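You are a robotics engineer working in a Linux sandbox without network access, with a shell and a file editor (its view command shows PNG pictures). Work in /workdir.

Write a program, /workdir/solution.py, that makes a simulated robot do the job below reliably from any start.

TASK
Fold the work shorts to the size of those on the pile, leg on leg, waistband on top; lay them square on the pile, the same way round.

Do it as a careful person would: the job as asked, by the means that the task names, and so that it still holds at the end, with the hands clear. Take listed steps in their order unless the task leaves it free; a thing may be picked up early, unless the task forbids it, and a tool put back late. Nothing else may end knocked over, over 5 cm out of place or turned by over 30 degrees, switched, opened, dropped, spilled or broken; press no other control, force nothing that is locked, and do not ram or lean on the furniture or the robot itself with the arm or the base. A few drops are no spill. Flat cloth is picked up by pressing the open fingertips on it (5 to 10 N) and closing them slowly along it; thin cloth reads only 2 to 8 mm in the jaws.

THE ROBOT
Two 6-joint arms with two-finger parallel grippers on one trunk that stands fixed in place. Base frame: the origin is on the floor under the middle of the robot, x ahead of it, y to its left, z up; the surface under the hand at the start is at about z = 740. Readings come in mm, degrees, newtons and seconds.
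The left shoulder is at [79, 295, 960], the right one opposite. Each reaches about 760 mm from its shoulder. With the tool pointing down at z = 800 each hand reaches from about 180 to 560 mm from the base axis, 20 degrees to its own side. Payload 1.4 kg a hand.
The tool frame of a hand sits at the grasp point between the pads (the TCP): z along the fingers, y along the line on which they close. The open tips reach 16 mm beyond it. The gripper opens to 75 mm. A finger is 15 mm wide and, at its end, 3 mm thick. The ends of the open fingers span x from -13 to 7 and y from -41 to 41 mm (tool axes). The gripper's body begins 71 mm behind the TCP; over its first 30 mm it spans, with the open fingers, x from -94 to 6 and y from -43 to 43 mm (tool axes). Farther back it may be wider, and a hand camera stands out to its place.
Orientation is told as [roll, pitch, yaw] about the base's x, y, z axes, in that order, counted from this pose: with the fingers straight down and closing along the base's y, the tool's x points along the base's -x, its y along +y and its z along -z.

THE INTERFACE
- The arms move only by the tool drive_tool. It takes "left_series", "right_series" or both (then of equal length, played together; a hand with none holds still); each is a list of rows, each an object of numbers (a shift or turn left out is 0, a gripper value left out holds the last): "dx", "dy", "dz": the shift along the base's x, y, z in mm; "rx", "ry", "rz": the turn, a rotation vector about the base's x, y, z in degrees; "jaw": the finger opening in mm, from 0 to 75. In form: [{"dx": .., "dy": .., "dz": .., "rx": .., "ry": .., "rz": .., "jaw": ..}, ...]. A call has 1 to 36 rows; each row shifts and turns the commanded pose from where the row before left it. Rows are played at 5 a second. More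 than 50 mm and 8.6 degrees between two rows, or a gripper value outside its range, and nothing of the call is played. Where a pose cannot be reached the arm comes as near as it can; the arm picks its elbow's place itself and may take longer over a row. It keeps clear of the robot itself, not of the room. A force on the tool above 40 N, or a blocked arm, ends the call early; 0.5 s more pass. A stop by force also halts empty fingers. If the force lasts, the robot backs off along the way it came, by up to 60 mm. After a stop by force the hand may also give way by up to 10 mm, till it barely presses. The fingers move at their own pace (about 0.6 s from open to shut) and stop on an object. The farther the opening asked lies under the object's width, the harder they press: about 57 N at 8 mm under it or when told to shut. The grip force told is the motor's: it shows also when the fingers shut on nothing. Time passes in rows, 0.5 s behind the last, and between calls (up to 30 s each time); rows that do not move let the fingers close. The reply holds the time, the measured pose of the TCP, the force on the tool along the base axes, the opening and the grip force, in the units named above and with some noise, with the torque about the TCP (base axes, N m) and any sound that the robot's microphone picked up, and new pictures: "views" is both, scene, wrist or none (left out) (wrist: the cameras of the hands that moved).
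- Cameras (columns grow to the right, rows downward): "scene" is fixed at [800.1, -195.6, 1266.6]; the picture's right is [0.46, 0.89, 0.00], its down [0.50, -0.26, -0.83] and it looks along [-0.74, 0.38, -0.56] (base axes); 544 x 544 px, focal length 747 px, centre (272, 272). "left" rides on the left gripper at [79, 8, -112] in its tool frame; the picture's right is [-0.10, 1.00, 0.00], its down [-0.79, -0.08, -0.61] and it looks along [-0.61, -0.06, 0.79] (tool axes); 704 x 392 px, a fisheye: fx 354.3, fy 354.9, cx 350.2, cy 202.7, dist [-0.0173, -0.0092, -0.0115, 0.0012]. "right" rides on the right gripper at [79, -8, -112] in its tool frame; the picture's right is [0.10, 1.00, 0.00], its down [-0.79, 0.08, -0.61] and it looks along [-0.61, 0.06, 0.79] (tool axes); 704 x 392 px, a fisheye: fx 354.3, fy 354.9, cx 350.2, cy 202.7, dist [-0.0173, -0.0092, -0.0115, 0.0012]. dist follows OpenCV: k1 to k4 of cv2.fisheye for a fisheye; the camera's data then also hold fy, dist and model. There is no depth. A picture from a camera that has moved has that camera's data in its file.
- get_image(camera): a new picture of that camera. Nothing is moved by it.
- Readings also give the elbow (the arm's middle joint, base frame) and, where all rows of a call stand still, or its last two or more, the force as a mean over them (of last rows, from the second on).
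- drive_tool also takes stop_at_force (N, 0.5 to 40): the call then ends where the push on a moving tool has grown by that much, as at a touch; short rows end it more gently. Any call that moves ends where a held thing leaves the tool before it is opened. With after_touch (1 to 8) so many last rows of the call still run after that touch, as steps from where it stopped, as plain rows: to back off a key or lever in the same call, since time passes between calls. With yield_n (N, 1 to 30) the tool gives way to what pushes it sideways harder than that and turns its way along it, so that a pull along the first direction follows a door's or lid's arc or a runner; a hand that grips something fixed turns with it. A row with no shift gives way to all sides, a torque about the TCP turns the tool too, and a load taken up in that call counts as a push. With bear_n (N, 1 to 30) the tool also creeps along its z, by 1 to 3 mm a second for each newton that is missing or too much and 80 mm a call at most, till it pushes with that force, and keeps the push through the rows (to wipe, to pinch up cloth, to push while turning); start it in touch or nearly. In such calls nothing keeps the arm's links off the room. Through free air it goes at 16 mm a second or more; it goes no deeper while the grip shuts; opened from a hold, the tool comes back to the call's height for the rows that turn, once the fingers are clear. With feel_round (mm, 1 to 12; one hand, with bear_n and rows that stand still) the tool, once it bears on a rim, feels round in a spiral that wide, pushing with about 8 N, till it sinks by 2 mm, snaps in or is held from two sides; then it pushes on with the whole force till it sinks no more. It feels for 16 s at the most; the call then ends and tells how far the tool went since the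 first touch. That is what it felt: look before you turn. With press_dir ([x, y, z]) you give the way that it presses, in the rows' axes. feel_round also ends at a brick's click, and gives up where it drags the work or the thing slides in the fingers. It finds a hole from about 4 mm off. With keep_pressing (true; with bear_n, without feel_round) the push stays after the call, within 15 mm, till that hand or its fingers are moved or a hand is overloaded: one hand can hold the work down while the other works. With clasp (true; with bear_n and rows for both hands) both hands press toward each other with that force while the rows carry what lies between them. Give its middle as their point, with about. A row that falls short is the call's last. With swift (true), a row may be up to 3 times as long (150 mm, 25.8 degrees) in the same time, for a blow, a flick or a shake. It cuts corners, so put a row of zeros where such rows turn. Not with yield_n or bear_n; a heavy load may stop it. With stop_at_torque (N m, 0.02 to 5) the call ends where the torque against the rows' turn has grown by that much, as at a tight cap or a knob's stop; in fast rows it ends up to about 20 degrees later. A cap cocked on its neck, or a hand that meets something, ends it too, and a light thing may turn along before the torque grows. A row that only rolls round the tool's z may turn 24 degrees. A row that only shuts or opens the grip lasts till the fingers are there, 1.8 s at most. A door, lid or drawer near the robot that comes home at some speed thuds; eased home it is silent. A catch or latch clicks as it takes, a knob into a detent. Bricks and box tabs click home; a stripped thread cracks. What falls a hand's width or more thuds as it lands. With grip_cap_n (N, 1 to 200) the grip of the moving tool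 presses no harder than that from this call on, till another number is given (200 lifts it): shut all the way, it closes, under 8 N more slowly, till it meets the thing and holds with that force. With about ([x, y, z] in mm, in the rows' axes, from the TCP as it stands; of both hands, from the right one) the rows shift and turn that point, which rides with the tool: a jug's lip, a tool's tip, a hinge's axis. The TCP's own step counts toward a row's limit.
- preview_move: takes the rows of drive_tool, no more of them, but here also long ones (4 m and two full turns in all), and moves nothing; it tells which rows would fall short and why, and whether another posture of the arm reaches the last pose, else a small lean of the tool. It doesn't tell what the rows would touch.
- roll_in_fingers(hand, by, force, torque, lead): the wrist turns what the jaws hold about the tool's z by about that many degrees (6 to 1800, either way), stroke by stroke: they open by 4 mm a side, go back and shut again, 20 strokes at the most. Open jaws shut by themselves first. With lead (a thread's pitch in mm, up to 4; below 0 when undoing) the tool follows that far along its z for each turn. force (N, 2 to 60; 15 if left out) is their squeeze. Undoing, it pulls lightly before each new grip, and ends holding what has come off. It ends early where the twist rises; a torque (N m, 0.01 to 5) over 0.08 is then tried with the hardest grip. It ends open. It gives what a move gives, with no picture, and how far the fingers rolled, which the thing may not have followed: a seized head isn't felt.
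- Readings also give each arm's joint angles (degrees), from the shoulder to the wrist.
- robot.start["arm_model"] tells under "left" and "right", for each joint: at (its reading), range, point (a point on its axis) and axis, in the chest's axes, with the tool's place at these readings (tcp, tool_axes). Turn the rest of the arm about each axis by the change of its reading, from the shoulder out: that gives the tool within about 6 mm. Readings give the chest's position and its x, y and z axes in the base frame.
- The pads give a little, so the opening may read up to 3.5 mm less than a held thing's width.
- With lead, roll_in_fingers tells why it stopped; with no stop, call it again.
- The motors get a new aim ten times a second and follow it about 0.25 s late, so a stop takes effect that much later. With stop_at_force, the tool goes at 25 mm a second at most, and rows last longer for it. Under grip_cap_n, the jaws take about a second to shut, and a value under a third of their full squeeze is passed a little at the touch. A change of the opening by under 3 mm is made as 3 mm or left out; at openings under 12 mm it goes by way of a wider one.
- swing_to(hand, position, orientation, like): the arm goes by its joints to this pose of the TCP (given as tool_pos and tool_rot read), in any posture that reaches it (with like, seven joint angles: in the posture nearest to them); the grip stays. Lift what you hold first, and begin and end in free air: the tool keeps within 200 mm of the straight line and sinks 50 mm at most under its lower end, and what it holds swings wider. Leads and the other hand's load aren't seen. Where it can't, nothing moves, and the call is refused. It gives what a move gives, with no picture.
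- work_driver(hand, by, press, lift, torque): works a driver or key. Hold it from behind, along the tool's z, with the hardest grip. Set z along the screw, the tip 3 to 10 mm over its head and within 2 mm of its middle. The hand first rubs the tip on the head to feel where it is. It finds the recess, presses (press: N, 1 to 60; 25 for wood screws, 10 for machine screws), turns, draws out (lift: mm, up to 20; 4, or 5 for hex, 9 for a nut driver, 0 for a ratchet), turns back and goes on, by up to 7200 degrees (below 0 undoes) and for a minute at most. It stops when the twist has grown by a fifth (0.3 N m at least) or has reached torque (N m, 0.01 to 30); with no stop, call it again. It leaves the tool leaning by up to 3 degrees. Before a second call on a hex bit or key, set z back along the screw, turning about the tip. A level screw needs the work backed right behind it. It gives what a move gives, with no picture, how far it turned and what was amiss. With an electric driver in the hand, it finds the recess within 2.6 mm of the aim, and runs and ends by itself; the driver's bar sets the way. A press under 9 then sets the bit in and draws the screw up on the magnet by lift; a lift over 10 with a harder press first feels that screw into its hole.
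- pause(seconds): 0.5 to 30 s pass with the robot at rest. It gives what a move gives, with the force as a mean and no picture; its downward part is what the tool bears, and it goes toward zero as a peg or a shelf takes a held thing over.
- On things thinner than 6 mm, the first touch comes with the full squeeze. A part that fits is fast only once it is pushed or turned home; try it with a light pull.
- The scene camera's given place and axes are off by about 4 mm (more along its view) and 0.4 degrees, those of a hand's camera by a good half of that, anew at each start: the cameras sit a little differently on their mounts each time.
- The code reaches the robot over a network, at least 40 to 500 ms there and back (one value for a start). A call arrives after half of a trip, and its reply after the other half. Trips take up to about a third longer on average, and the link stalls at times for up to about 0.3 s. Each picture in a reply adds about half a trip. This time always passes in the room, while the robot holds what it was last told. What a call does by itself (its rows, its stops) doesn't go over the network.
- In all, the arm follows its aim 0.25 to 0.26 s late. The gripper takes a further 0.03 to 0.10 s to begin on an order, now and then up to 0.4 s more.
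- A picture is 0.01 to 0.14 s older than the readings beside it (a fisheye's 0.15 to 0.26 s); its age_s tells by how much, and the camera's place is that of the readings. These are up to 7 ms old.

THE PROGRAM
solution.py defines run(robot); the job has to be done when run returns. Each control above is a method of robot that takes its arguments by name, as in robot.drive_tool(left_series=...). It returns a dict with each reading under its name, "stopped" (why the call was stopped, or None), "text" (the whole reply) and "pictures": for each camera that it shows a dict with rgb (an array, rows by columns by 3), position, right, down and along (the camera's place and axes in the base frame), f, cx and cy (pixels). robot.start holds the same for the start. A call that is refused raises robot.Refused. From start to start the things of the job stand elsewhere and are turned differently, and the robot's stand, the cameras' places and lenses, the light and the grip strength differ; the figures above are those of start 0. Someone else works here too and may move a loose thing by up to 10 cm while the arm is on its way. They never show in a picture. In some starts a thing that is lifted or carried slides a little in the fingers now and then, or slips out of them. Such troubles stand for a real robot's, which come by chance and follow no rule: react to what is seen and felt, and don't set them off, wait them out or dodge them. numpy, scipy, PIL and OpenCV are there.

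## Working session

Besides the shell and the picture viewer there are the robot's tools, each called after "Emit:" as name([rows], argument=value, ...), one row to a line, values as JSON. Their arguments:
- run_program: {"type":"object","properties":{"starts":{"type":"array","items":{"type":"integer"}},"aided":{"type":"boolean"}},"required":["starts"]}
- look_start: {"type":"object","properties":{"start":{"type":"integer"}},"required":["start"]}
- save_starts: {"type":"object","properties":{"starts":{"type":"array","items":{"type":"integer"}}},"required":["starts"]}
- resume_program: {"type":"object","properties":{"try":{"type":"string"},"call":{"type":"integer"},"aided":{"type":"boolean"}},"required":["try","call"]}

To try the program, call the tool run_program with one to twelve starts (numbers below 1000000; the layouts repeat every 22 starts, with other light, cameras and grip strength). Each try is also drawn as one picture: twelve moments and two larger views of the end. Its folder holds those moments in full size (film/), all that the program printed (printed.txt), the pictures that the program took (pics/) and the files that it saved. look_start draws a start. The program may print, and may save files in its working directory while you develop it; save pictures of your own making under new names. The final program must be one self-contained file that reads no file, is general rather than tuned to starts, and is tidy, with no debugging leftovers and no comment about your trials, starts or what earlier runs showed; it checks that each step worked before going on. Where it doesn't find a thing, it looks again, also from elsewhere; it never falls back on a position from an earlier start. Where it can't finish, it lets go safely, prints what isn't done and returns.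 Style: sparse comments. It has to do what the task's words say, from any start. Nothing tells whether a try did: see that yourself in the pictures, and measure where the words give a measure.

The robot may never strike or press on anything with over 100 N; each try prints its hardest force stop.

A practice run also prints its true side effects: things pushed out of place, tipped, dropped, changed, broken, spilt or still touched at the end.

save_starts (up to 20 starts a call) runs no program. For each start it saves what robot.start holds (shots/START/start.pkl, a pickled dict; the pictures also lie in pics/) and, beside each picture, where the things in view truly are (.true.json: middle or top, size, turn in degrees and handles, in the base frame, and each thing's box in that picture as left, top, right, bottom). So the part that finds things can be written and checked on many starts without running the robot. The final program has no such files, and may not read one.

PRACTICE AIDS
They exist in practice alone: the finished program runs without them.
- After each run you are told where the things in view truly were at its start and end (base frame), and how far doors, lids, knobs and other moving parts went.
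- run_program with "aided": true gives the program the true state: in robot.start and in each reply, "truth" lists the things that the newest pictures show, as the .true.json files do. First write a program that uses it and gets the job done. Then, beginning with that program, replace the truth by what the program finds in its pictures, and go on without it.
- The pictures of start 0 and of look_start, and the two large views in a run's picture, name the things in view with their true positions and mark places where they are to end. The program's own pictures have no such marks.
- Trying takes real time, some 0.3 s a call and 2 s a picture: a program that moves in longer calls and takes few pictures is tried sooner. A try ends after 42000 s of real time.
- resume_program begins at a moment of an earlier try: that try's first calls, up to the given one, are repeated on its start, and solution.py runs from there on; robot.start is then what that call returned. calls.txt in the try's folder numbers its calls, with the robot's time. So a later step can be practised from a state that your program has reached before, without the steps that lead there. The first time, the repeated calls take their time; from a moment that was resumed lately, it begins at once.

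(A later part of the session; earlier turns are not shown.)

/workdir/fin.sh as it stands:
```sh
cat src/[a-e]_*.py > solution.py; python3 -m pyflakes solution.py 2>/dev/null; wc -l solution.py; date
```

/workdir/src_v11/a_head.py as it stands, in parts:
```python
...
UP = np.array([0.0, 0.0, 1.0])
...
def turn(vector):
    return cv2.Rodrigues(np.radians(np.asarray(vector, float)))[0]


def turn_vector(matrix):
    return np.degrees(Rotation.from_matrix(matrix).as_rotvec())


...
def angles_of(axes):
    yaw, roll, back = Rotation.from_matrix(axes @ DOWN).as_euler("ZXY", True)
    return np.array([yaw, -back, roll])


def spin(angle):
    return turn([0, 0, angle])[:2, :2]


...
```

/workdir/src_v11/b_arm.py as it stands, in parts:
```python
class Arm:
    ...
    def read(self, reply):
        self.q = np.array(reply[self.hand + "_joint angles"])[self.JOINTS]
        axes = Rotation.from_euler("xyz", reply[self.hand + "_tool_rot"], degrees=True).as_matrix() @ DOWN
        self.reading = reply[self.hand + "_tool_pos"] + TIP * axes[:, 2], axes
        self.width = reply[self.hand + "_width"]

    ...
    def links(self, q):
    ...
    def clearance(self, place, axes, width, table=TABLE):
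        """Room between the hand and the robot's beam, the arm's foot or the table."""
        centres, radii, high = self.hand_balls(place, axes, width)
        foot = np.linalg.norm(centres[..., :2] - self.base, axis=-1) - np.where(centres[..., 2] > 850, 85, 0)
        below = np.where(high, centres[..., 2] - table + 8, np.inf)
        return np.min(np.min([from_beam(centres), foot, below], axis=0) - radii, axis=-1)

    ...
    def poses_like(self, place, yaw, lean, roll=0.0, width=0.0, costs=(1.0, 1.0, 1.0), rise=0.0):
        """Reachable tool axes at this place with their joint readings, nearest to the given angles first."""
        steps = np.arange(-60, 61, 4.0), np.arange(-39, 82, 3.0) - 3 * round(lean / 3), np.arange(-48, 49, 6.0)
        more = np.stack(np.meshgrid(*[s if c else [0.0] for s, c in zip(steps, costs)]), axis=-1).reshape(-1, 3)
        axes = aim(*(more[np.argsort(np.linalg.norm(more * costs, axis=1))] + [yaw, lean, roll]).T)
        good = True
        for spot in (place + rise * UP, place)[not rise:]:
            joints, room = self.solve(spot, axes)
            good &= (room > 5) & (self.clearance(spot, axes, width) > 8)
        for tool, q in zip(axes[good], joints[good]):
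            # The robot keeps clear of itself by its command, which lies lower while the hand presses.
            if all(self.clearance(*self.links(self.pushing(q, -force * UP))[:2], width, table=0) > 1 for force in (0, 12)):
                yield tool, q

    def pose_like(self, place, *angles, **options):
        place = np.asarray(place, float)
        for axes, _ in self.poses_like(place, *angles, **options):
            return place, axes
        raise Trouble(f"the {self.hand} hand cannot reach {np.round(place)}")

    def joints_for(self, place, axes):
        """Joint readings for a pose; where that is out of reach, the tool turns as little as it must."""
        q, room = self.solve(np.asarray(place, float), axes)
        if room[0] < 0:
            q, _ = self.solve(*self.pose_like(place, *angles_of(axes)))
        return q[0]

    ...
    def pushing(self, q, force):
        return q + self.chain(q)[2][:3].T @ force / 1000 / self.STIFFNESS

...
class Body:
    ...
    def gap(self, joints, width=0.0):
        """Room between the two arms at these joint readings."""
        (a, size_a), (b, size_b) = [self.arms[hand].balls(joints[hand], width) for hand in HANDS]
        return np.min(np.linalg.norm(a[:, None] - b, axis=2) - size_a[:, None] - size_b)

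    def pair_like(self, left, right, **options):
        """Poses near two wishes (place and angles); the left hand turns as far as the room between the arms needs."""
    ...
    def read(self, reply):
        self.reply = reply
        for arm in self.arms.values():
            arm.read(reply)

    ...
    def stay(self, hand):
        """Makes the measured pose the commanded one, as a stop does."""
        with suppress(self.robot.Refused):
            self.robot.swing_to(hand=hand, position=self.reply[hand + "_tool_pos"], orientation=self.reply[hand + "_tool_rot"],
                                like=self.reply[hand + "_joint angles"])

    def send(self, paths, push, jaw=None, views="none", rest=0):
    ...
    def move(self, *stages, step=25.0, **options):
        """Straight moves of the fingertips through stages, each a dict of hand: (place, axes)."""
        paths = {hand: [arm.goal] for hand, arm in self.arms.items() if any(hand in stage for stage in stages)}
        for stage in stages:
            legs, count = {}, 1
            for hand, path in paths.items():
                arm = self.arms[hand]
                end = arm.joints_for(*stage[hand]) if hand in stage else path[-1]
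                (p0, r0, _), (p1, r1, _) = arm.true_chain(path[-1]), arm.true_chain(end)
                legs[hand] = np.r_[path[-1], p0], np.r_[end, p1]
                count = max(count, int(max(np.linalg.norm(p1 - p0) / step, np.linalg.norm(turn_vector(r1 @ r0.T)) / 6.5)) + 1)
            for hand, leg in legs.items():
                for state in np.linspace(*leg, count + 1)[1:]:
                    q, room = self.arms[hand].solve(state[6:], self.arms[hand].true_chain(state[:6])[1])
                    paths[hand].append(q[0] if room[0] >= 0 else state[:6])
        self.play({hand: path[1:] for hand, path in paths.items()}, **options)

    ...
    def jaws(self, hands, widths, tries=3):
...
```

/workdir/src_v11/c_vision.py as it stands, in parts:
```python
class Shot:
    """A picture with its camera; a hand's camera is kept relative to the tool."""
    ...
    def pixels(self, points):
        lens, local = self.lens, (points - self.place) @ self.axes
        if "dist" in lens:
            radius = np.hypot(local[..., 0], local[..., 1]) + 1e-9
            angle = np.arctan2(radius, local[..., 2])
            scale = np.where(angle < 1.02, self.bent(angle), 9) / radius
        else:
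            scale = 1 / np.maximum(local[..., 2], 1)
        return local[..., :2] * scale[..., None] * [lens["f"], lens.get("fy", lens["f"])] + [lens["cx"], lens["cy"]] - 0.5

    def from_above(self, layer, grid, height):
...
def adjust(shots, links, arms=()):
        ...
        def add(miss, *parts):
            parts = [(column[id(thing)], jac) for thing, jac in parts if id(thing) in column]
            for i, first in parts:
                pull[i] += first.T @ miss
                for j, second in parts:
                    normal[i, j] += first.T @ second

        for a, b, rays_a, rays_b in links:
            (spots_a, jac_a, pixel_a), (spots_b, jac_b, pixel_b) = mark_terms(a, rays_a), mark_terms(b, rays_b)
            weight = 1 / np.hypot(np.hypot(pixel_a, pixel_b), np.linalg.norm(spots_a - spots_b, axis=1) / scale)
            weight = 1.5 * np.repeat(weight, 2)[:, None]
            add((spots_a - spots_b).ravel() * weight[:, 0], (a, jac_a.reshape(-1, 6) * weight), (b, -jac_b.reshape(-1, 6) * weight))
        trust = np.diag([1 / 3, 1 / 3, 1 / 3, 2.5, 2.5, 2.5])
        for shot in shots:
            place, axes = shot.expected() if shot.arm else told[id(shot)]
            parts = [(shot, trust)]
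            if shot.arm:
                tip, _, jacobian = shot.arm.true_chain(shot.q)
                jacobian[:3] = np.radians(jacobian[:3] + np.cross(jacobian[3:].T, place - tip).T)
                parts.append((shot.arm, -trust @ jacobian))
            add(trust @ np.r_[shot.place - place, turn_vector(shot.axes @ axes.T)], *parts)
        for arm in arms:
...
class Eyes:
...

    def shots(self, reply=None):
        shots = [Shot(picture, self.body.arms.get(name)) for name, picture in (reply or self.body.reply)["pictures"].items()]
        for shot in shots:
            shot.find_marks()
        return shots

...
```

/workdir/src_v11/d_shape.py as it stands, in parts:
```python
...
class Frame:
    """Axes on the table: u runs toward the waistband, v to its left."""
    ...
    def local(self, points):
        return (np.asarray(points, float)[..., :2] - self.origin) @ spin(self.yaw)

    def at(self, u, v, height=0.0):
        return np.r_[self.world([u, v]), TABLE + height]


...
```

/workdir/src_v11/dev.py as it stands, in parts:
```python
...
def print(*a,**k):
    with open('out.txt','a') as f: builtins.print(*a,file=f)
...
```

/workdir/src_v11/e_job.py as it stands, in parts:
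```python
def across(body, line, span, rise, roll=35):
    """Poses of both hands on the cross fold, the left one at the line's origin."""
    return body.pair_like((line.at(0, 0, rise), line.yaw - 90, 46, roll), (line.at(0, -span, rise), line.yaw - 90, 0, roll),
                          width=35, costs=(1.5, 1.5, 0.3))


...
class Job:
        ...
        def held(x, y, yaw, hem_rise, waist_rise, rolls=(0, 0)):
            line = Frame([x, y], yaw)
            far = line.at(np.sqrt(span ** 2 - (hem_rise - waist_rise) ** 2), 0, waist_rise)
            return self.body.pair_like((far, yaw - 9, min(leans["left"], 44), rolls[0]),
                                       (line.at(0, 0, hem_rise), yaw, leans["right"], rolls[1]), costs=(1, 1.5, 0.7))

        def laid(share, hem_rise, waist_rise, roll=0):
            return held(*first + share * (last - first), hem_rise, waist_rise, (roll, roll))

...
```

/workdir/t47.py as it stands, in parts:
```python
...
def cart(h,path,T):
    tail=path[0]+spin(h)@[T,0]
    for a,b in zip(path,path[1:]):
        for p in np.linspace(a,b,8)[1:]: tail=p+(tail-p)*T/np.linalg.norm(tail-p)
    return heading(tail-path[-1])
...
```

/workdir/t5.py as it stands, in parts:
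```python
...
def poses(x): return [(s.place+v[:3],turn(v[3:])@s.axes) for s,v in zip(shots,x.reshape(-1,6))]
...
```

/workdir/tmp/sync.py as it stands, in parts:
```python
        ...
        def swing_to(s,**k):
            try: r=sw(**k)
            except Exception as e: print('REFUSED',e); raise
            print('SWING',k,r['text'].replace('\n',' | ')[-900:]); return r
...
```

```bash
cd /workdir && cat src/e_*.py
```

```text
def across(body, line, span, rise, roll=35):
    """Poses of both hands on the cross fold, the left one at the line's origin."""
    return body.pair_like((line.at(0, 0, rise), line.yaw - 90, 46, roll), (line.at(0, -span, rise), line.yaw - 90, 0, roll),
                          width=35, costs=(1.5, 1.5, 0.3))


class Landing:
    """How the shorts, hanging by their cross fold, come to lie on the pile.

    They are laid partly on the pile along a line that the left arm can follow, swung square
    about the left hand, and drawn home by the right hand alone, which they follow like a cart.
    """

    RUN, LOW, REACH = 280.0, 27.0, 762.0
    AXLE = np.array([0.62, -0.285])
    LEAST = 90

    def __init__(self, body, pile, home, span, lengths):
        self.body, self.frame, self.home, self.span = body, pile.frame, np.array(home), span
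        self.top = pile.height + 11 - TABLE
        self.drawbar = self.AXLE * [pile.length, pile.width] - self.home
        self.corners = np.array([[pile.length - 7, -3], [0, 0], [0, -pile.width], [lengths[1], -pile.width]]) - self.home
        for _, *choice in sorted(self.choices(), key=lambda choice: choice[0])[:20]:
            with suppress(Trouble):
                self.plan(*choice, *lengths)
                return
        raise Trouble("the pile is out of reach")

    def choices(self):
        """Ways within the arms' length: cost, end of the laying line, its turn after the swing, start of the draw."""
        left, right = (self.body.arms[hand].base for hand in HANDS)
        for draw in range(self.LEAST, 271, 15):
            for aside in range(-20, draw // 2, 5):
                start = self.home + spin(heading(self.drawbar)) @ [draw, aside]
                for slew in range(0, 60, 2):
                    # The cloth trails the hands, so they swing a little past square.
                    past = -min(slew / 8, 3.5)
                    line = Frame(self.frame.world(start + spin(past) @ [0, self.span]), self.frame.yaw + slew)
                    ends = line.world([[0, 0], [self.RUN, 0], [self.RUN, -self.span]])
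                    spare = self.REACH - np.linalg.norm(ends - [left, left, right], axis=1)
                    if spare.min() > 0:
                        strain = max(slew - 30, 0) + 0.3 * max(17 - spare[0], 0) + max(270 - line.origin[0], 0)
                        detour = 5 * (self.trailed(0, start, self.home) * (110 / draw) ** 1.3) ** 2
                        yield slew + draw / 8 + strain + detour, line, self.frame.yaw + past, start
                        break

    def plan(self, line, swung, start, waist, legs):
        profile = [(self.RUN, waist - 2), (self.RUN, waist - 42), (250, waist - 72), (210, legs - 44), (165, legs - 66),
                   (120, legs - 94), (70, 80), (30, 45), (0, self.LOW)]
        self.laying = [across(self.body, Frame(line.world([run, 0]), line.yaw), self.span, self.top + rise)
                       for run, rise in profile]
        self.squaring = [across(self.body, Frame(line.origin, yaw), self.span, self.top + self.LOW)
                         for yaw in np.linspace(line.yaw, swung, 5)[1:]]
        self.start = start
        self.drawn_to(self.home)

    def drawn_to(self, point):
        place = self.frame.at(*point, self.top + self.LOW)
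        return {"right": self.body.arms["right"].pose_like(place, self.frame.yaw - 90, 0, 35, width=35, costs=(1, 1, 0.5))}

    def lookout(self):
        """A pose in which the left camera looks down along the centre seam."""
        arm = self.body.arms["left"]
        out = self.frame.world([230, -100]) - arm.base
        place = np.r_[arm.base + out * min(685 / np.linalg.norm(out), 1), TABLE + 345]
        return {"left": arm.pose_like(place, heading(out) + 122, -24, -60)}

    def trailed(self, skew, *points):
        """How far askew the shorts lie once the hand has passed these points."""
        axle = points[0] + spin(skew) @ self.drawbar
        for point in np.linspace(points[:-1], points[1:], 11, axis=1).reshape(-1, 2):
            axle = point + (axle - point) * np.linalg.norm(self.drawbar) / np.linalg.norm(axle - point)
        return heading(axle - points[-1]) - heading(self.drawbar)

    def skew_seen(self, shots, hand, skew):
        """Corrects the reckoned skew by the waistband's free corner, which droops where it overhangs the pile."""
        diagonal = spin(skew) @ self.corners[0]
        overhang = np.maximum(hand + diagonal - self.home - self.corners[0], 0)
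        blue, seen = cloth_map(shots, TABLE + max(self.top + 14 - overhang @ overhang / 100, 9))
        rim = self.frame.local(border(blue > 0, seen & (blue <= 0))) - hand
        rim = rim[np.linalg.norm(rim - diagonal, axis=1) < 70]
        if len(rim) < 40:
            return skew
        out = rim @ diagonal / np.linalg.norm(diagonal)
        return skew + 0.75 * (heading(rim[out > out.max() - 8].mean(axis=0)) - heading(diagonal))

    def way_home(self, hand, skew):
        """Turning point and end of the way on which the corners of the shorts come nearest to the pile's."""
        along, side = spin(heading(self.drawbar)).T
        left = max((hand - self.home) @ along, 0)

        def way(x):
            end = self.home + x[1] * side
            return (hand + end) / 2 + x[0] * left * side, end

        def misses(x):
            via, end = way(x)
            corners = Frame(end - self.home, self.trailed(skew, hand, via, end)).world(self.corners)
            return np.r_[(corners - self.corners).ravel(), 8 * x[0]]

        limits = np.array([0.5, 14])
        return way(least_squares(misses, limits / 10, bounds=(-limits, limits), x_scale=limits).x)


class Job:
    SURVEY = [((520, 200, 935), -20, 20), ((300, 450, 960), -5, -8), ((310, 230, 960), -95, 0)]
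    HEM_GRIP, WAIST_GRIP, HOVER = 62.0, 33.0, 45.0
    HOME = np.array([32.0, -20.0])

    def __init__(self, robot):
        self.body = Body(robot)
        self.arms, self.eyes = self.body.arms, Eyes(self.body)
        self.left_to_do = "the shorts are neither folded nor on the pile"

    def run(self):
        self.survey()
        self.persist(self.fold_lengthwise, self.find_open)
        self.find_halved()
        self.left_to_do = "the shorts lie leg on leg but are not folded across or on the pile"
        self.persist(self.fold_across, self.find_halved)
        self.inspect()

    def persist(self, step, find):
        for attempt in range(3):
            try:
                return step(attempt)
            except Again as reason:
                print(f"Once more: {reason}.")
                find()
        step(3)

    # Looking

    def pictures(self):
        return [self.eyes.locate(shot) for shot in self.eyes.shots()]

    def look(self, *stations):
        shots = []
        for station in stations:
            poses = {hand: self.arms[hand].pose_like(*view, width=OPEN) for hand, view in station.items()}
            self.body.swing(poses, jaw=14, views="both", rest=1)
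            shots += self.pictures()
        return shots

    def look_over(self, centre, attempt):
        x, y = np.clip(centre, [400, -120], [500, 150]) + np.multiply(attempt, [-15, 0])
        side, z = 200 + 35 * attempt, 975 + 20 * attempt
        return self.look({"left": ((x + 45, y + side, z), -28, 0), "right": ((x + 45, y - side, z), 28, 0)},
                         {"left": ((x - 110, y + side, z), -88, -8), "right": ((x - 110, y - side - 30, z), 88, -8)})

    def look_at_pile(self, attempt=0):
        x, y = max(self.pile_centre[0], 300) + 20 * attempt, self.pile_centre[1]
        places = [(x, max(y + side, self.arms["right"].wall + 200), 990 + 20 * attempt) for side in (120, -50)]
        shots = self.look(*({"right": (place, -90, -25)} for place in places))
        return [shot for shot in shots if shot.arm is self.arms["right"]]

    def survey(self):
        shots = self.eyes.shots()
        for (x, y, z), yaw, lean in self.SURVEY:
            self.body.swing({"left": ((x, y, z), aim(yaw, lean)), "right": ((x, -y, z), aim(-yaw, lean))},
                            views="both" if y > 400 else "wrist", rest=1)
            shots += self.eyes.shots()
        self.eyes.calibrate(shots)
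        self.arms["right"].wall = table_end(shots)
        pieces = patches(*cloth_map(shots))
        if len(pieces) < 2:
            shots = self.look_over((450, 120), 1) + self.look_over((450, -120), 2)
            pieces = patches(*cloth_map(shots))
        if len(pieces) < 2:
            raise Trouble("the shorts and their pile are not both to be seen")
        self.centre, self.pile_centre = (cells.mean(axis=0) for cells, _ in pieces[:2])
        self.shorts = None
        self.find_open(shots)

    def find_open(self, shots=()):
        for attempt in range(3):
            pieces = patches(*cloth_map(shots or self.look_over(self.centre, attempt)))
            shots = ()
            if not pieces:
                continue
            cells, self.rim = pieces[0]
            self.centre, self.lie = cells.mean(axis=0), Shorts(cells, self.rim)
            if self.lie.flat:
                self.shorts = self.shorts or self.lie
                return
        raise Trouble("the shorts are not seen to lie open and flat")

    def find_halved(self):
        shorts = self.shorts
        seam = np.arange(shorts.crotch, shorts.length)
        outline = np.vstack([shorts.rim[shorts.rim[:, 1] < 0], np.c_[seam, 0 * seam]])
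        for attempt in range(3):
            centre = self.half.world(outline.mean(axis=0))
            pieces = patches(*cloth_map(self.look_over(centre, attempt)))
            if not pieces:
                continue
            cells, self.rim = min(pieces, key=lambda piece: np.linalg.norm(piece[0].mean(axis=0) - centre))
            guess = Frame(self.half.origin + cells.mean(axis=0) - centre, self.half.yaw)
            self.half, share = fit_outline(outline, self.rim, guess)
            if share > 0.7:
                u, v = self.half.local(self.rim).T
                self.ends = np.percentile(u[np.abs(v + 110) < 50], [20, 80])
                return
        raise Trouble("the legs do not lie on each other")

    def find_pile(self):
        for attempt in range(3):
            self.pile = Pile(self.shorts, self.look_at_pile(attempt), self.pile_centre)
            self.pile_centre = self.pile.centre
            if self.pile.found:
                return
        raise Trouble("the pile's edges are not to be made out")

    def pile_moved(self):
        """Takes up the pile's new place if the last pictures show it elsewhere."""
        shots = [shot for shot in self.pictures() if shot.arm is self.arms["right"]]
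        seen = Pile(self.shorts, shots, self.pile_centre, self.pile)
        corners = [[0, 0], [self.pile.length, -self.pile.width]]
        if not seen.found or np.abs(seen.frame.world(corners) - self.pile.frame.world(corners)).max() < 16:
            return False
        self.pile, self.pile_centre = seen, seen.centre
        return True

    # Gripping

    def grip_pose(self, hand, place, yaw, lean=0.0, roll=0.0):
        return self.arms[hand].pose_like(place, yaw, lean, roll, width=OPEN, costs=(4, 1, 0), rise=self.HOVER)

    def clear_of(self, poses, aside):
        return {hand: self.arms[hand].pose_like(place + [0, aside if hand == "left" else -aside, 130],
                                                *angles_of(axes) * [1, 0.7, 1], width=OPEN)
                for hand, (place, axes) in poses.items()}

    def approach(self, poses, others=None):
        """Hovers over the grips and makes sure that the cloth still lies where it was seen."""
        high = self.clear_of(poses, 50)
        self.body.swing({**high, **(others or {})}, jaw=OPEN)
        self.body.swing(raised(poses, self.HOVER), views="both", rest=1)
        blue, seen = cloth_map(self.pictures())
        away = cKDTree(self.rim).query(border(blue > 0, seen & (blue <= 0)))[0]
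        away = away[away < 110]
        if len(away) > 150 and np.percentile(away, 45) > 12:
            self.body.swing(high)
            raise Again("the shorts have been moved")

    def pinch(self, poses, width, force):
        """Presses the open fingertips on the cloth, closes them along it and lifts it a little."""
        body = self.body
        body.move(raised(poses, 18), step=15, jaw=width)
        body.settle(poses)
        body.move(poses, step=6, push=-2 * UP)
        body.press(poses, force)
        if not body.jaws(poses, np.multiply(width, [0.8, 0.6, 0.4, 0, 0]), tries=1):
            body.press(poses, force)
            body.jaws(poses, [0, 0])
        grips = {hand: (self.arms[hand].pose()[0], axes) for hand, (_, axes) in poses.items()}
        body.move(raised(grips, 30), step=10, push=1.5 * UP)
        return grips

    def make_sure(self, hand, least, *pinches):
        """Spreads the pinched cloth out again unless the hand's opening fits the layers that it is to hold."""
        if self.arms[hand].holds(least):
            return
        for grips in pinches:
            self.spread(grips)
        raise Again(f"the {hand} hand missed some of the cloth")

    def spread(self, grips):
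        full = {hand: pose for hand, pose in grips.items() if self.arms[hand].holds()}
        if full:
            self.body.move(raised(full, 2), step=8, push=-2 * UP)
            self.body.press(full, 7)
        self.body.jaws(grips, [20, 40, 60, OPEN])
        self.body.move(raised(grips, self.HOVER), step=15, push=0 * UP)
        self.body.swing(self.clear_of(grips, 90))

    def carry(self, *stages, **options):
        self.body.move(*stages, **options)
        for hand in stages[-1]:
            if not self.arms[hand].holds():
                raise Trouble(f"the cloth slipped from the {hand} hand")

    def drop_ridge(self, grips):
        self.body.move(raised(grips, 14), step=15, push=0 * UP)
        self.body.jaws(grips, [20, 40])
        self.body.move(raised(grips, 70))

    # Leg on leg

    def bring_near(self, attempt):
        """Draws the shorts toward the left arm till it reaches their waistband."""
        frame = self.lie.frame
        waist = frame.world([self.shorts.length - self.WAIST_GRIP, 0]) - self.arms["left"].base
        if np.linalg.norm(waist) < 672:
            return False
        way = spin(90 + np.clip(0.4 * (frame.origin[0] - 190), -20, 40))[:, 0]
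        far = min(range(0, 300, 5), key=lambda length: max(np.linalg.norm(waist + length * way), 640))
        along, across = way @ spin(frame.yaw)
        u = np.clip(0.45 * self.shorts.length + 250 * along / across, 50, self.shorts.length - 50)
        poses = {"left": self.grip_pose("left", frame.at(u, self.lie.half_width(u) - 50, 2), frame.yaw)}
        self.approach(poses)
        grips = self.pinch(poses, 60, 10 + 2 * attempt)
        self.make_sure("left", 2.8 if attempt < 2 else 1, grips)
        grips = {"left": self.arms["left"].pose_like(grips["left"][0] + np.r_[far * way, 0], *angles_of(poses["left"][1]), rise=70)}
        self.body.move(raised(grips, 25), step=15)
        self.drop_ridge(grips)
        self.centre = self.centre + far * way
        self.find_open()
        return True

    def left_aside(self):
        return {"left": self.arms["left"].pose_like((520, max(self.centre[1], 0) + 280, 920), -20, 30)}

    def close_legs(self, attempt):
        """Lifting the crotch draws the inseams together, face to face, so that one grip takes both."""
        frame, gap = self.lie.frame, self.lie.between_legs(self.HEM_GRIP)[1]
        if gap < 32:
            return False
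        poses = {"right": self.grip_pose("right", frame.at(self.shorts.crotch + 12, 0, 2), frame.yaw)}
        self.approach(poses, self.left_aside())
        grips = self.pinch(poses, min(gap + 20, OPEN), 8 + 2 * attempt)
        self.body.move(raised(grips, 52), step=10)
        self.drop_ridge(grips)
        self.find_open()
        return True

    def grip_centre_seam(self, attempt):
        frame, force = self.lie.frame, 8 + 2 * attempt
        middle = self.lie.between_legs(self.HEM_GRIP)[0]
        hem = {"right": self.grip_pose("right", frame.at(self.HEM_GRIP, middle + 2, 2), frame.yaw, roll=1)}
        waist = {"left": self.grip_pose("left", frame.at(self.shorts.length - self.WAIST_GRIP, -3, 2), frame.yaw, 30)}
        self.approach(hem, self.left_aside())
        hem = self.pinch(hem, 72, force + 1)
        self.make_sure("right", 2.6, hem)

        # The right wrist leans away to let the left arm pass.
        place, (yaw, lean, _) = hem["right"][0] + 22 * UP, angles_of(hem["right"][1])
        passing = [self.arms["left"].joints_for(*raised(waist, rise)["left"]) for rise in (0, self.HOVER)]
        for roll in range(0, 41, 8):
            aside = self.arms["right"].pose_like(place, yaw, lean, roll)
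            if min(self.body.gap({"left": q, "right": self.arms["right"].joints_for(*aside)}, 40) for q in passing) > 60:
                break
        self.body.move({"right": aside})
        self.body.swing(raised(waist, self.HOVER))
        waist = self.pinch(waist, OPEN, force)
        self.make_sure("left", 4 if attempt < 2 else 1, waist, hem)
        return {**waist, **hem}, roll

    def fold_lengthwise(self, attempt):
        """Hangs the shorts by their centre seam and lays them down sideways, one leg on the other."""
        for prepare in (self.bring_near, self.close_legs):
            if prepare(attempt):
                prepare(attempt)
        grips, aside = self.grip_centre_seam(attempt)
        span = np.linalg.norm(grips["left"][0] - grips["right"][0]) - 3
        leans = {hand: angles_of(axes)[1] for hand, (_, axes) in grips.items()}
        hem = self.shorts.half_width(0) - 78
        waist = self.shorts.half_width(self.shorts.length) - 32

        def held(x, y, yaw, hem_rise, waist_rise, rolls=(0, 0)):
            line = Frame([x, y], yaw)
            far = line.at(np.sqrt(span ** 2 - (hem_rise - waist_rise) ** 2), 0, waist_rise)
            return self.body.pair_like((far, yaw - 9, min(leans["left"], 44), rolls[0]),
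                                       (line.at(0, 0, hem_rise), yaw, leans["right"], rolls[1]), costs=(1, 1.5, 0.7))

        def laid(share, hem_rise, waist_rise, roll=0):
            return held(*first + share * (last - first), hem_rise, waist_rise, (roll, roll))

        first, last = np.array([340.0, -270.0, 33.0]), np.array([245.0, 110.0, 26.0])
        x, y, _ = grips["right"][0]
        self.body.move(held(x + 10, y - 30, self.lie.frame.yaw + 6, 130, 110, (0, aside)),
                       held(x + 40, y - 90, 15, hem + 45, waist + 60, (0, aside)), laid(0, hem + 45, waist + 55), rest=2)
        hanging = all(arm.holds() for arm in self.arms.values())
        self.body.move(laid(0.03, hem + 35, waist + 36), laid(0.2, hem + 4, waist + 15), step=20)
        self.body.move(laid(0.42, hem - 32, waist - 2), laid(0.62, hem - 80, waist - 20), step=20)
        self.body.move(laid(0.78, hem - 145, waist - 62, -10), laid(0.91, 52, 50, -20), laid(1, 20, 20, -25), step=20, push=0 * UP)
        self.body.jaws(HANDS, [25, 50])
        self.body.move(laid(1.07, 28, 28, -20), laid(1.1, 100, 100, -10), step=20)
        self.half = Frame(Frame(last[:2], last[2]).world([-self.HEM_GRIP, 60]), last[2] - 5)
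        if not hanging:
            print("The shorts slipped from a hand while they hung.")

    # Across, and onto the pile

    def fold_across(self, attempt):
        """Hangs the halved shorts by their cross fold and lays them on the pile, legs first."""
        self.find_pile()
        half, body = self.half, self.body
        waist = self.pile.length - 14
        legs = self.shorts.length - waist
        fold, inset = self.ends.mean() + (legs - waist) / 2, 30 + 5 * attempt
        outer = inset + 15 - self.shorts.half_width(legs)
        poses = {"left": self.grip_pose("left", half.at(fold, -inset, 4), half.yaw - 90, 46),
                 "right": self.grip_pose("right", half.at(fold - 5, outer, 4), half.yaw - 90)}
        self.approach(poses)
        grips = self.pinch(poses, OPEN, 9 + 2 * attempt)
        self.make_sure("left", 2.8, grips)
        self.make_sure("right", 4.6 if attempt < 3 else 1, grips)

        place = grips["left"][0][:2]
        span = np.linalg.norm(place - grips["right"][0][:2]) - 1
        self.carry(across(body, Frame(place, half.yaw), span, 150, 5),
                   across(body, Frame(place + [20, -20], half.yaw), span, waist + 30, 20),
                   across(body, Frame(place + [130, -170], half.yaw), span, waist + 30, 20), step=20, views="wrist", rest=1)
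        self.pile_moved()
        gathered = max(self.shorts.length - np.ptp(self.ends) - 15, 0)
        home = self.HOME + [0.4 * gathered, half.local(grips["right"][0])[1]]
        landing = Landing(body, self.pile, home, span, (waist, legs))
        self.carry(landing.laying[0], rest=2)
        self.left_to_do = "the folded shorts do not lie square on the pile"
        body.move(*landing.laying[1:-3], step=20)
        body.move(*landing.laying[-3:], step=20, push=0.4 * UP)
        body.move(*landing.squaring, step=12)
        self.release("left", landing.squaring[-1], [-12, 45, 18], [0, 90, 110])
        self.release("right", self.draw_home(landing), [-35, 0, 22], [-35, 20, 110])

    def draw_home(self, landing):
        """Steers the shorts onto the pile under the left camera; gives the right hand's last pose."""
        arm, frame = self.arms["right"], self.pile.frame
        lookout, hand, skew = landing.lookout(), landing.start, 0.0
        for _ in range(6):
            self.body.swing(lookout, jaw=14, views="wrist", rest=1)
            before, hand = hand, frame.local(arm.pose()[0])
            skew = landing.skew_seen(self.pictures(), hand, landing.trailed(skew, before, hand))
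            via, end = landing.way_home(hand, skew)
            if np.linalg.norm(end - hand) < 36:
                break
            self.pull(landing.drawn_to(via))
        self.pull(landing.drawn_to(end))
        for _ in range(2):
            short = end - frame.local(arm.pose()[0])
            if np.linalg.norm(short) > 4:
                self.carry(landing.drawn_to(frame.local(arm.aimed()[0]) + 0.8 * np.clip(short, -15, 15)))
        return landing.drawn_to(end)

    def pull(self, stage):
        way = stage["right"][0] - self.arms["right"].aimed()[0]
        self.carry(stage, step=12, push=way / max(np.linalg.norm(way), 1) + 0.4 * UP)

    def release(self, hand, poses, *shifts):
        """Opens a hand and draws it off the fold by shifts along the pile's axes."""
        place, axes = poses[hand]
        self.body.jaws([hand], [20, 35])
        places = place + np.array(shifts) @ turn([0, 0, self.pile.frame.yaw]).T
        self.body.move(*({hand: self.arms[hand].pose_like(spot, *angles_of(axes), width=35, costs=(1, 1, 0.5))} for spot in places),
                       step=20, push=0 * UP)

    def inspect(self):
        self.body.swing({"left": self.arms["left"].pose_like((400, 150, 960), -30, 10)})
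        shots = self.look_at_pile()
        self.body.swing({"right": self.arms["right"].pose_like((330, -200, 990), 0, 0)})
        overhang = self.pile.overhang(shots)
        if overhang is None:
            raise Trouble("the pile is not to be seen")
        if overhang.max() > 25:
            raise Trouble(f"they reach {overhang.max():.0f} mm beyond its edge")


def run(robot):
    job = Job(robot)
    try:
        job.run()
        print("The shorts are folded and lie on the pile.")
    except (Trouble, robot.Refused) as trouble:
        print(f"Not done: {job.left_to_do} ({trouble}).")
        job.body.let_go()
```

```bash
cd /workdir && sh fin.sh && awk 'length>120 {print FILENAME":"FNR": "length}' src/[a-e]_*.py; cat relv.py; which black ruff flake8 pyflakes; python3 -m pyflakes --version
```

```text
1199 solution.py
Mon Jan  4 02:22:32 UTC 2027
src/b_arm.py:131: 123
src/b_arm.py:205: 127
src/b_arm.py:261: 126
src/c_vision.py:37: 122
src/c_vision.py:126: 132
src/c_vision.py:153: 125
src/e_job.py:3: 124
src/e_job.py:22: 121
src/e_job.py:59: 123
src/e_job.py:304: 132
src/e_job.py:341: 121
src/e_job.py:372: 121
src/e_job.py:376: 131
src/e_job.py:404: 124
src/e_job.py:445: 132
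import numpy as np,sys,re
PILES={1:(464,-594,-81),10:(422,-550,-102),17:(410,-508,-93),20:(405,-562,-92),3:(446,-542,-95),4:(412,-527,-80),14:(426,-531,-88),0:(331,-448,-99),2:(338,-514,-86),5:(372,-531,-76),6:(320,-429,-90),7:(433,-532,-96),8:(372,-511,-86),9:(437,-601,-93),11:(457,-582,-79),12:(361,-455,-94),13:(429,-529,-85),15:(315,-536,-96),16:(318,-520,-86),18:(374,-576,-91),19:(350,-551,-106),21:(396,-558,-82)}
def loc(k,p):
    x,y,a=PILES[k%22]; a=np.radians(a+90); R=np.array([[np.cos(a),-np.sin(a)],[np.sin(a),np.cos(a)]])
    return (np.array(p)[...,:2]-[x,y])@R-[-139,158]
if __name__=='__main__':
  for l in sys.stdin:
    v=[float(x) for x in re.findall(r'-?\d+\.?\d*',l)]
    if not v: continue
    k=int(v[0]); p=np.reshape(v[1:],(-1,3)); print(k,k%22,np.c_[loc(k,p),p[:,2]].round().astype(int).tolist())which: no black in (/usr/local/sbin:/usr/local/bin:/usr/sbin:/usr/bin:/sbin:/bin)
which: no ruff in (/usr/local/sbin:/usr/local/bin:/usr/sbin:/usr/bin:/sbin:/bin)
which: no flake8 in (/usr/local/sbin:/usr/local/bin:/usr/sbin:/usr/bin:/sbin:/bin)
which: no pyflakes in (/usr/local/sbin:/usr/local/bin:/usr/sbin:/usr/bin:/sbin:/bin)
python3.13: No module named pyflakes
```

```bash
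cd /workdir && cat > tidy.py <<'EOF'
import re
def sub(path, old, new):
    s=open(path).read()
    assert s.count(old)==1,(path,old,s.count(old))
    open(path,'w').write(s.replace(old,new))
B,C,E='src/b_arm.py','src/c_vision.py','src/e_job.py'
sub(B,'''            if all(self.clearance(*self.links(self.pushing(q, -force * UP))[:2], width, table=0) > 1 for force in (0, 12)):
''','''            commands = (self.links(self.pushing(q, -force * UP))[:2] for force in (0, 12))
            if all(self.clearance(*command, width, table=0) > 1 for command in commands):
''')
sub(B,'''            self.robot.swing_to(hand=hand, position=self.reply[hand + "_tool_pos"], orientation=self.reply[hand + "_tool_rot"],
                                like=self.reply[hand + "_joint angles"])
''','''            self.robot.swing_to(hand=hand, position=self.reply[hand + "_tool_pos"],
                                orientation=self.reply[hand + "_tool_rot"], like=self.reply[hand + "_joint angles"])
''')
sub(B,'''                count = max(count, int(max(np.linalg.norm(p1 - p0) / step, np.linalg.norm(turn_vector(r1 @ r0.T)) / 6.5)) + 1)
''','''                size = max(np.linalg.norm(p1 - p0) / step, np.linalg.norm(turn_vector(r1 @ r0.T)) / 6.5)
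                count = max(count, int(size) + 1)
''')
sub(C,'''        return local[..., :2] * scale[..., None] * [lens["f"], lens.get("fy", lens["f"])] + [lens["cx"], lens["cy"]] - 0.5
''','''        focus = [lens["f"], lens.get("fy", lens["f"])]
        return local[..., :2] * scale[..., None] * focus + [lens["cx"], lens["cy"]] - 0.5
''')
sub(C,'''            add((spots_a - spots_b).ravel() * weight[:, 0], (a, jac_a.reshape(-1, 6) * weight), (b, -jac_b.reshape(-1, 6) * weight))
''','''            add((spots_a - spots_b).ravel() * weight[:, 0],
                (a, jac_a.reshape(-1, 6) * weight), (b, -jac_b.reshape(-1, 6) * weight))
''')
sub(C,'''    def shots(self, reply=None):
        shots = [Shot(picture, self.body.arms.get(name)) for name, picture in (reply or self.body.reply)["pictures"].items()]
''','''    def shots(self):
        shots = [Shot(picture, self.body.arms.get(name)) for name, picture in self.body.reply["pictures"].items()]
''')
sub(E,'''    return body.pair_like((line.at(0, 0, rise), line.yaw - 90, 46, roll), (line.at(0, -span, rise), line.yaw - 90, 0, roll),
                          width=35, costs=(1.5, 1.5, 0.3))
''','''    return body.pair_like((line.at(0, 0, rise), line.yaw - 90, 46, roll),
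                          (line.at(0, -span, rise), line.yaw - 90, 0, roll), width=35, costs=(1.5, 1.5, 0.3))
''')
sub(E,'''    They are laid partly on the pile along a line that the left arm can follow, swung square
    about the left hand, and drawn home by the right hand alone, which they follow like a cart.
    """

    RUN, LOW, REACH = 280.0, 27.0, 762.0
    AXLE = np.array([0.62, -0.285])
    LEAST = 90
''','''    They are laid partly on the pile along a line that the left arm can follow, and swung square
    about the left hand. The right hand, which they follow like a cart, then steers them home
    while the left camera watches.
    """

    RUN, LOW, REACH = 280.0, 27.0, 762.0
    AXLE = np.array([0.62, -0.285])
''')
sub(E,'range(self.LEAST, 271, 15)','range(90, 271, 15)')
sub(E,'''        self.corners = np.array([[pile.length - 7, -3], [0, 0], [0, -pile.width], [lengths[1], -pile.width]]) - self.home
''','''        self.corners = [[pile.length - 7, -3], [0, 0], [0, -pile.width], [lengths[1], -pile.width]] - self.home
''')
sub(E,'''        place = self.frame.at(*point, self.top + self.LOW)
        return {"right": self.body.arms["right"].pose_like(place, self.frame.yaw - 90, 0, 35, width=35, costs=(1, 1, 0.5))}
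''','''        arm, place = self.body.arms["right"], self.frame.at(*point, self.top + self.LOW)
        return {"right": arm.pose_like(place, self.frame.yaw - 90, 0, 35, width=35, costs=(1, 1, 0.5))}
''')
sub(E,'''        along, across = way @ spin(frame.yaw)
        u = np.clip(0.45 * self.shorts.length + 250 * along / across, 50, self.shorts.length - 50)
''','''        along, sideways = way @ spin(frame.yaw)
        u = np.clip(0.45 * self.shorts.length + 250 * along / sideways, 50, self.shorts.length - 50)
''')
sub(E,'''        grips = {"left": self.arms["left"].pose_like(grips["left"][0] + np.r_[far * way, 0], *angles_of(poses["left"][1]), rise=70)}
''','''        place = grips["left"][0] + np.r_[far * way, 0]
        grips = {"left": self.arms["left"].pose_like(place, *angles_of(poses["left"][1]), rise=70)}
''')
sub(E,'''            if min(self.body.gap({"left": q, "right": self.arms["right"].joints_for(*aside)}, 40) for q in passing) > 60:
''','''            waiting = self.arms["right"].joints_for(*aside)
            if min(self.body.gap({"left": q, "right": waiting}, 40) for q in passing) > 60:
''')
sub(E,'''                       held(x + 40, y - 90, 15, hem + 45, waist + 60, (0, aside)), laid(0, hem + 45, waist + 55), rest=2)
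''','''                       held(x + 40, y - 90, 15, hem + 45, waist + 60, (0, aside)),
                       laid(0, hem + 45, waist + 55), rest=2)
''')
sub(E,'''        self.body.move(laid(0.78, hem - 145, waist - 62, -10), laid(0.91, 52, 50, -20), laid(1, 20, 20, -25), step=20, push=0 * UP)
''','''        self.body.move(laid(0.78, hem - 145, waist - 62, -10), laid(0.91, 52, 50, -20), laid(1, 20, 20, -25),
                       step=20, push=0 * UP)
''')
sub(E,'''                   across(body, Frame(place + [130, -170], half.yaw), span, waist + 30, 20), step=20, views="wrist", rest=1)
''','''                   across(body, Frame(place + [130, -170], half.yaw), span, waist + 30, 20),
                   step=20, views="wrist", rest=1)
''')
sub(E,'''        place, axes = poses[hand]
        self.body.jaws([hand], [20, 35])
        places = place + np.array(shifts) @ turn([0, 0, self.pile.frame.yaw]).T
        self.body.move(*({hand: self.arms[hand].pose_like(spot, *angles_of(axes), width=35, costs=(1, 1, 0.5))} for spot in places),
                       step=20, push=0 * UP)
''','''        arm, (place, axes) = self.arms[hand], poses[hand]
        self.body.jaws([hand], [20, 35])
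        places = place + np.array(shifts) @ turn([0, 0, self.pile.frame.yaw]).T
        stages = [{hand: arm.pose_like(spot, *angles_of(axes), width=35, costs=(1, 1, 0.5))} for spot in places]
        self.body.move(*stages, step=20, push=0 * UP)
''')
sub(E,'''        left = max((hand - self.home) @ along, 0)
''','''        remaining = max((hand - self.home) @ along, 0)
''')
sub(E,'x[0] * left * side','x[0] * remaining * side')
EOF
python3 tidy.py && sh fin.sh && awk 'length>120 {print FILENAME":"FNR": "length}' src/[a-e]_*.py; grep -n "LEAST\|shots(" exp_main.py dry.py src/dev.py ends2.py; cat dry.py; cat exp_main.py
```

```text
1208 solution.py
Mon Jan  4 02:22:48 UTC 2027
src/dev.py:57:        shots+=j.eyes.shots(r)
# kinematic dry run of src/[a-e]: no cloth, no pictures
import sys,pickle,os,glob,json,builtins,inspect
src=''.join(open(f).read() for f in sorted(glob.glob('src/[a-e]_*.py')))
V=int(os.environ.get('V',0)); N=float(os.environ.get('N',0)); FAIL=eval(os.environ.get('FAIL','[]'))
PILES={1:(464,-594,-81),10:(422,-550,-102),17:(410,-508,-93),20:(405,-562,-92),3:(446,-542,-95),4:(412,-527,-80),14:(426,-531,-88),0:(331,-448,-99),2:(338,-514,-86),5:(372,-531,-76),6:(320,-429,-90),7:(433,-532,-96),8:(372,-511,-86),9:(437,-601,-93),11:(457,-582,-79),12:(361,-455,-94),13:(429,-529,-85),15:(315,-536,-96),16:(318,-520,-86),18:(374,-576,-91),19:(350,-551,-106),21:(396,-558,-82)}
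for k0 in map(int,sys.argv[1:]):
    G={}; exec(src,G); np=G['np']; k=k0%22; np.set_printoptions(precision=0,suppress=True,linewidth=200); rng=np.random.default_rng(k0); Frame=G['Frame']
    st=pickle.load(open(f'shots/{k}/start.pkl','rb'))
    T=[t for f in glob.glob(f'shots/{k}/**/*.true.json',recursive=True) for t in (lambda j:j if isinstance(j,list) else j.get('things',j.get('truth')))(json.load(open(f))) if t['name']=='work shorts'][0]
    class R:
        start=st
        class Refused(Exception): pass
    W=dict(o=np.array([T['own_corners'][0][0],T['neck'][1]])+N*rng.normal(size=2)*[2,2],gap=50,n=0,hold=None); wall=T['neck'][1]-765; low=dict(gap=(999,),clear=(999,),wall=(999,),far=(999,),jump=(0,))
    B=G['Body']; play=B.play
    def fplay(s,paths,**o):
        who='/'.join(f'{f.function}:{f.lineno}' for f in inspect.stack()[2:4])
        n=len(next(iter(paths.values()))); w=max([a.width for a in s.arms.values()]+[o.get('jaw') or 0])
        gs=[s.gap({h:paths[h][i] if h in paths else a.goal for h,a in s.arms.items()},w) for i in range(n)]
        cl=min(s.arms[h].clearance(*s.arms[h].true_chain(q)[:2],s.arms[h].width) for h in paths for q in paths[h])
        bl=[s.arms[h].balls(q+s.arms[h].offsets,s.arms[h].width) for h in paths for q in paths[h]]
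        wl=min((c[:,1]-r).min() for c,r in bl)-wall; fw=945-max((c[:,0]+r).max() for c,r in bl)
        wr=min(s.arms[h].links(q+s.arms[h].offsets)[2][3,1] for h in paths for q in paths[h])-wall
        for key,v in dict(gap=min(gs),clear=cl,wall=min(wl,wr-75),far=fw).items(): low[key]=min(low[key],(round(v),who))
        if V: print('  play',n,who,'gap',round(min(gs)),round(gs[-1]),'clear',round(cl),'wall',round(wl),round(wr),*[f'{h[0]} {s.arms[h].true_chain(p[-1])[0]}{G["angles_of"](s.arms[h].true_chain(p[-1])[1])}' for h,p in paths.items()])
        return play(s,paths,**o)
    def drive(s,series,**o):
        for h,rows in series.items():
            a=s.arms[h]; a.q=a.goal.copy()
            for r in rows: a.width=r.get('jaw',a.width)
            if rows[-1].get('jaw')==0:
                W['n']+=1; a.width=2 if W['n'] in FAIL else 5.5
                if h=='right': W['gap']=10
        return True
    B.play=fplay; B.drive=drive
    J=G['Job']; job=J(R)
    class Sh:
        rim=np.array([[0,-317.],[480,-197],[480,-1],[0,-35]])
        def __init__(s,*a):
            s.frame=Frame(job.centre-[220,0],N*rng.normal()); s.length=479; s.crotch=185; s.flat=1
        def half_width(s,u): return np.interp(u,[0,100,180,200,300,400,450,480],[317,311,295,285,267,223,199,197])
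        def between_legs(s,u): return 0,W['gap']
    class Pi:
        found=1; overhang=lambda s,x:np.zeros(4); length=275; height=761; width=316
        def __init__(s,*a):
            if len(a)>3: s.found=0
            s.centre=np.array(PILES[k][:2])+[0,6]+N*rng.normal(size=2)*[2,2]; y=PILES[k][2]+90-1.4; s.frame=Frame(Frame(s.centre,y).world([-137.5,158]),y)
        def beyond(s,p): return np.zeros(300)
        def sights(s,*a): return np.zeros((300,3)),np.ones((300,3))
        def rim(s,*a): return np.zeros((300,2))
    G['Shorts']=Sh; G['Pile']=Pi; G['cloth_map']=lambda *a:(np.zeros(G['GRID'].shape[:2]),np.zeros(G['GRID'].shape[:2],bool)); G['table_end']=lambda s:wall+N*rng.normal()*5+5
    def calib(s,*a):
        for arm in s.body.arms.values(): arm.set_offsets(N*rng.normal(size=6)*[.4,.3,1,4,2,3.5])
    G['Eyes'].shots=lambda s,*a:[]; G['Eyes'].calibrate=calib
    def patches(*a):
        c=job.half.world([325,-2]) if hasattr(job,'half') else getattr(job,'centre',W['o']+[220,0])
        return [(c[None],Frame([165,145],21).world([[0,-110]]*3+[[479,-110]]*3)),(np.array([PILES[k][:2]],float),np.zeros((2,2)))]
    G['patches']=patches; G['fit_outline']=lambda o,r,f:(Frame([165,145]+N*rng.normal(size=2)*7,21+N*rng.normal()*1.5),1)
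    _lp=G['Landing'].plan
    def lp(s,line,swung,start,*a):
        _lp(s,line,swung,start,*a); W['plan']=s; s.info=line.origin,line.yaw-s.frame.yaw,start-s.home,*(np.array(s.way_home(start,0))-s.home)
    G['Landing'].plan=lp; G['Landing'].skew_seen=lambda s,sh,h,k:k+W.pop('skew',0)+N*rng.normal(); W['skew']=float(os.environ.get('SK',0))
    try: job.run()
    except G['Trouble'] as e: print('TROUBLE',e)
    p=W.get('plan')
    print('START',k0,W['o'],PILES[k],*(np.round(x) for x in (p.info if p else [])),*[f'{a} {b}' for a,b in low.items() if b[0]<dict(gap=48,clear=4,wall=35,far=30,jump=-1)[a]],flush=True)
VAR={}
def after(name,f):
    g=getattr(Job,name)
    def h(s,*a,**k):
        print('>>',name)
        try: r=g(s,*a,**k)
        except Trouble:
            if name in('inspect','find_halved'): f(s,None)
            raise
        f(s,r); return r
    setattr(Job,name,h)
def tr(F):
    T=DEV['truth']
    return (F.local(np.array(T['own_corners']+[T['neck']])).round().astype(int).tolist(),T['top_z']) if T else ''
_fo=fit_outline
def fit_outline(*a):
    r=_fo(*a); DEV['share']=r[1]; return r
_lp=Landing.plan
def lp(s,line,swung,start,*a):
    _lp(s,line,swung,start,*a); DEV['plan']=s
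    s.info=line.origin, wrap(line.yaw - s.frame.yaw), start - s.home, *(np.array(s.way_home(start,0)) - s.home)
_ss=Landing.skew_seen
def ss(s,shots,hand,skew):
    r=_ss(s,shots,hand,skew); t=''
    if DEV['truth'] and DEV['pile']:
        T=DEV['truth']; c=Frame(s.frame.world(hand),DEV['pile']['yaw']+90).local(np.array(T['own_corners']+[T['neck']]))
        t=np.array([heading(c[:2].mean(0))+18.5,heading(c[2:4].mean(0))-15.5,heading(c[4])-46.5]); t=np.r_[t@[.25,.35,.4],t]
    print('WATCH',DEV['call'],hand-s.home,'reckoned %.1f seen %.1f now %.1f'%(skew,skew+(r-skew)/.75,r),'true',t,*(np.array(s.way_home(hand,r))-s.home)); return r
Landing.skew_seen=ss
Landing.plan=lp
_ov=Pile.overhang
def ov(s,shots):
    DEV['shots']=shots; DEV['out']=_ov(s,shots); return DEV['out']
Pile.overhang=ov
_pf=Pile.fit
def pf(s,*a):
    s.cover=_pf(s,*a); return s.cover
Pile.fit=pf
def d_look(s,r): DEV['S']=r
def d_open(s,r):
    L=s.lie; print('OPEN',L.frame.origin,round(L.frame.yaw,1),'len',round(L.length),'crotch',round(L.crotch,1),'gap',np.array(L.between_legs(62)),'wall',s.arms['right'].wall,tr(L.frame))
    if DEV.get('S'): mosaic(DEV['S'],'open.png')
def d_half(s,r): print('HALF',s.half.origin,round(s.half.yaw,1),round(DEV.get('share',0),2),getattr(s,'ends',0),tr(s.half)); mosaic(DEV['S'],'half.png')
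def d_pile(s,r):
    p=s.pile; print('PILE',p.centre,round(p.frame.yaw,1),'L',round(p.length),'h',round(p.height),0,round(p.cover,2),DEV['pile'] and (DEV['pile']['centre'],DEV['pile']['yaw']+90))
def d_end(s,r):
    mosaic(DEV['shots'],'end.png',780); print('OUT',DEV['out'],*(np.round(x) for x in DEV['plan'].info),DEV['plan'].home)
    if DEV['pile']: rel()
after('look_over',d_look); after('find_open',d_open); after('find_halved',d_half); after('find_pile',d_pile); after('inspect',d_end)
after('pinch',lambda s,r:print('GRIP',{h:(p.round().tolist(),angles_of(R).round().tolist(),s.arms[h].width) for h,(p,R) in r.items()}))
after('release',lambda s,r:DEV['pile'] and rel())
_run=run
def run(robot):
    for k,v in VAR.get(which(),{}).items(): setattr(Job if hasattr(Job,k) else Landing,k,v)
    try: _run(robot)
    except Exception:
        import traceback; print(traceback.format_exc()); raise
_pi=Pile.__init__
def pi(s,*a):
    _pi(s,*a)
    if len(a)>3: print('AGAIN',s.found,s.centre-a[3].centre,getattr(s,'cover',0))
Pile.__init__=pi
```

```bash
cd /workdir && sed -n 48,67p src/dev.py; N=1 SK=4 timeout 500 python3 dry.py 380 386 391 392; sh fin.sh; python3 - <<'EOF'
import ast,re
s=open('/workdir/solution.py').read()
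t=ast.parse(s)
names=set()
for n in ast.walk(t):
    if isinstance(n,(ast.FunctionDef,ast.ClassDef)): names.add(n.name)
    if isinstance(n,ast.Name) and isinstance(n.ctx,ast.Store): names.add(n.id)
    if isinstance(n,ast.Attribute) and isinstance(n.ctx,ast.Store): names.add(n.attr)
    if isinstance(n,ast.arg): names.add(n.arg)
    if isinstance(n,ast.alias): names.add(n.asname or n.name)
print([n for n in names if len(re.findall(r'\b'+n+r'\b',s))<2])
EOF
```

```text
    d='/workdir/runs/'+d; now=robot.start
    def load(n): return pickle.load(open(f'{d}/rep{n:03d}.pkl','rb'))
    class R:
        start=load(0)
        def __getattr__(s,n): return getattr(robot,n)
    j=Job(R()); shots=[]
    for n in range(4):
        r=load(n)
        for a in j.arms.values(): a.read(r)
        shots+=j.eyes.shots(r)
    j.eyes.calibrate(shots); j.first=shots
    L=pickle.load(open(d+'/log.pkl','rb'))[call-1]
    for h,a in j.arms.items():
        a.read(now); a.goal,a.command,a.push=L['st'][h]
    j.body.reply=now; dev_keep({'truth':L.get('truth')}); DEV['call']=call
    return j
def rel():
    T=DEV['pile']; psi=T['yaw']+90; Q=Frame(Frame(T['centre'][:2],psi).world([-139,158]),psi)
    print('REL',Q.local(np.array(DEV['truth']['own_corners']+[DEV['truth']['neck']])).round().astype(int).tolist(),DEV['truth']['top_z'],'C',Q.local(np.array(DEV['truth']['corners'])).round().astype(int).tolist(),T['centre'],T['yaw'])
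    return Q
START 380 [192.  80.] (320, -429, -90) [ 275. -243.] 0.0 [58. 69.] [29. 35.] [-0.  0.]
START 386 [187.  83.] (361, -455, -94) [ 335. -271.] 16.0 [57. 69.] [29. 35.] [-0.  0.]
START 391 [240.  30.] (410, -508, -93) [ 388. -324.] 32.0 [58. 69.] [29. 35.] [ 0. -0.]
START 392 [190. -71.] (374, -576, -91) [ 351. -380.] 32.0 [67. 81.] [34. 40.] [0. 0.]
1208 solution.py
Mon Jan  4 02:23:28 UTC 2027
[]
```

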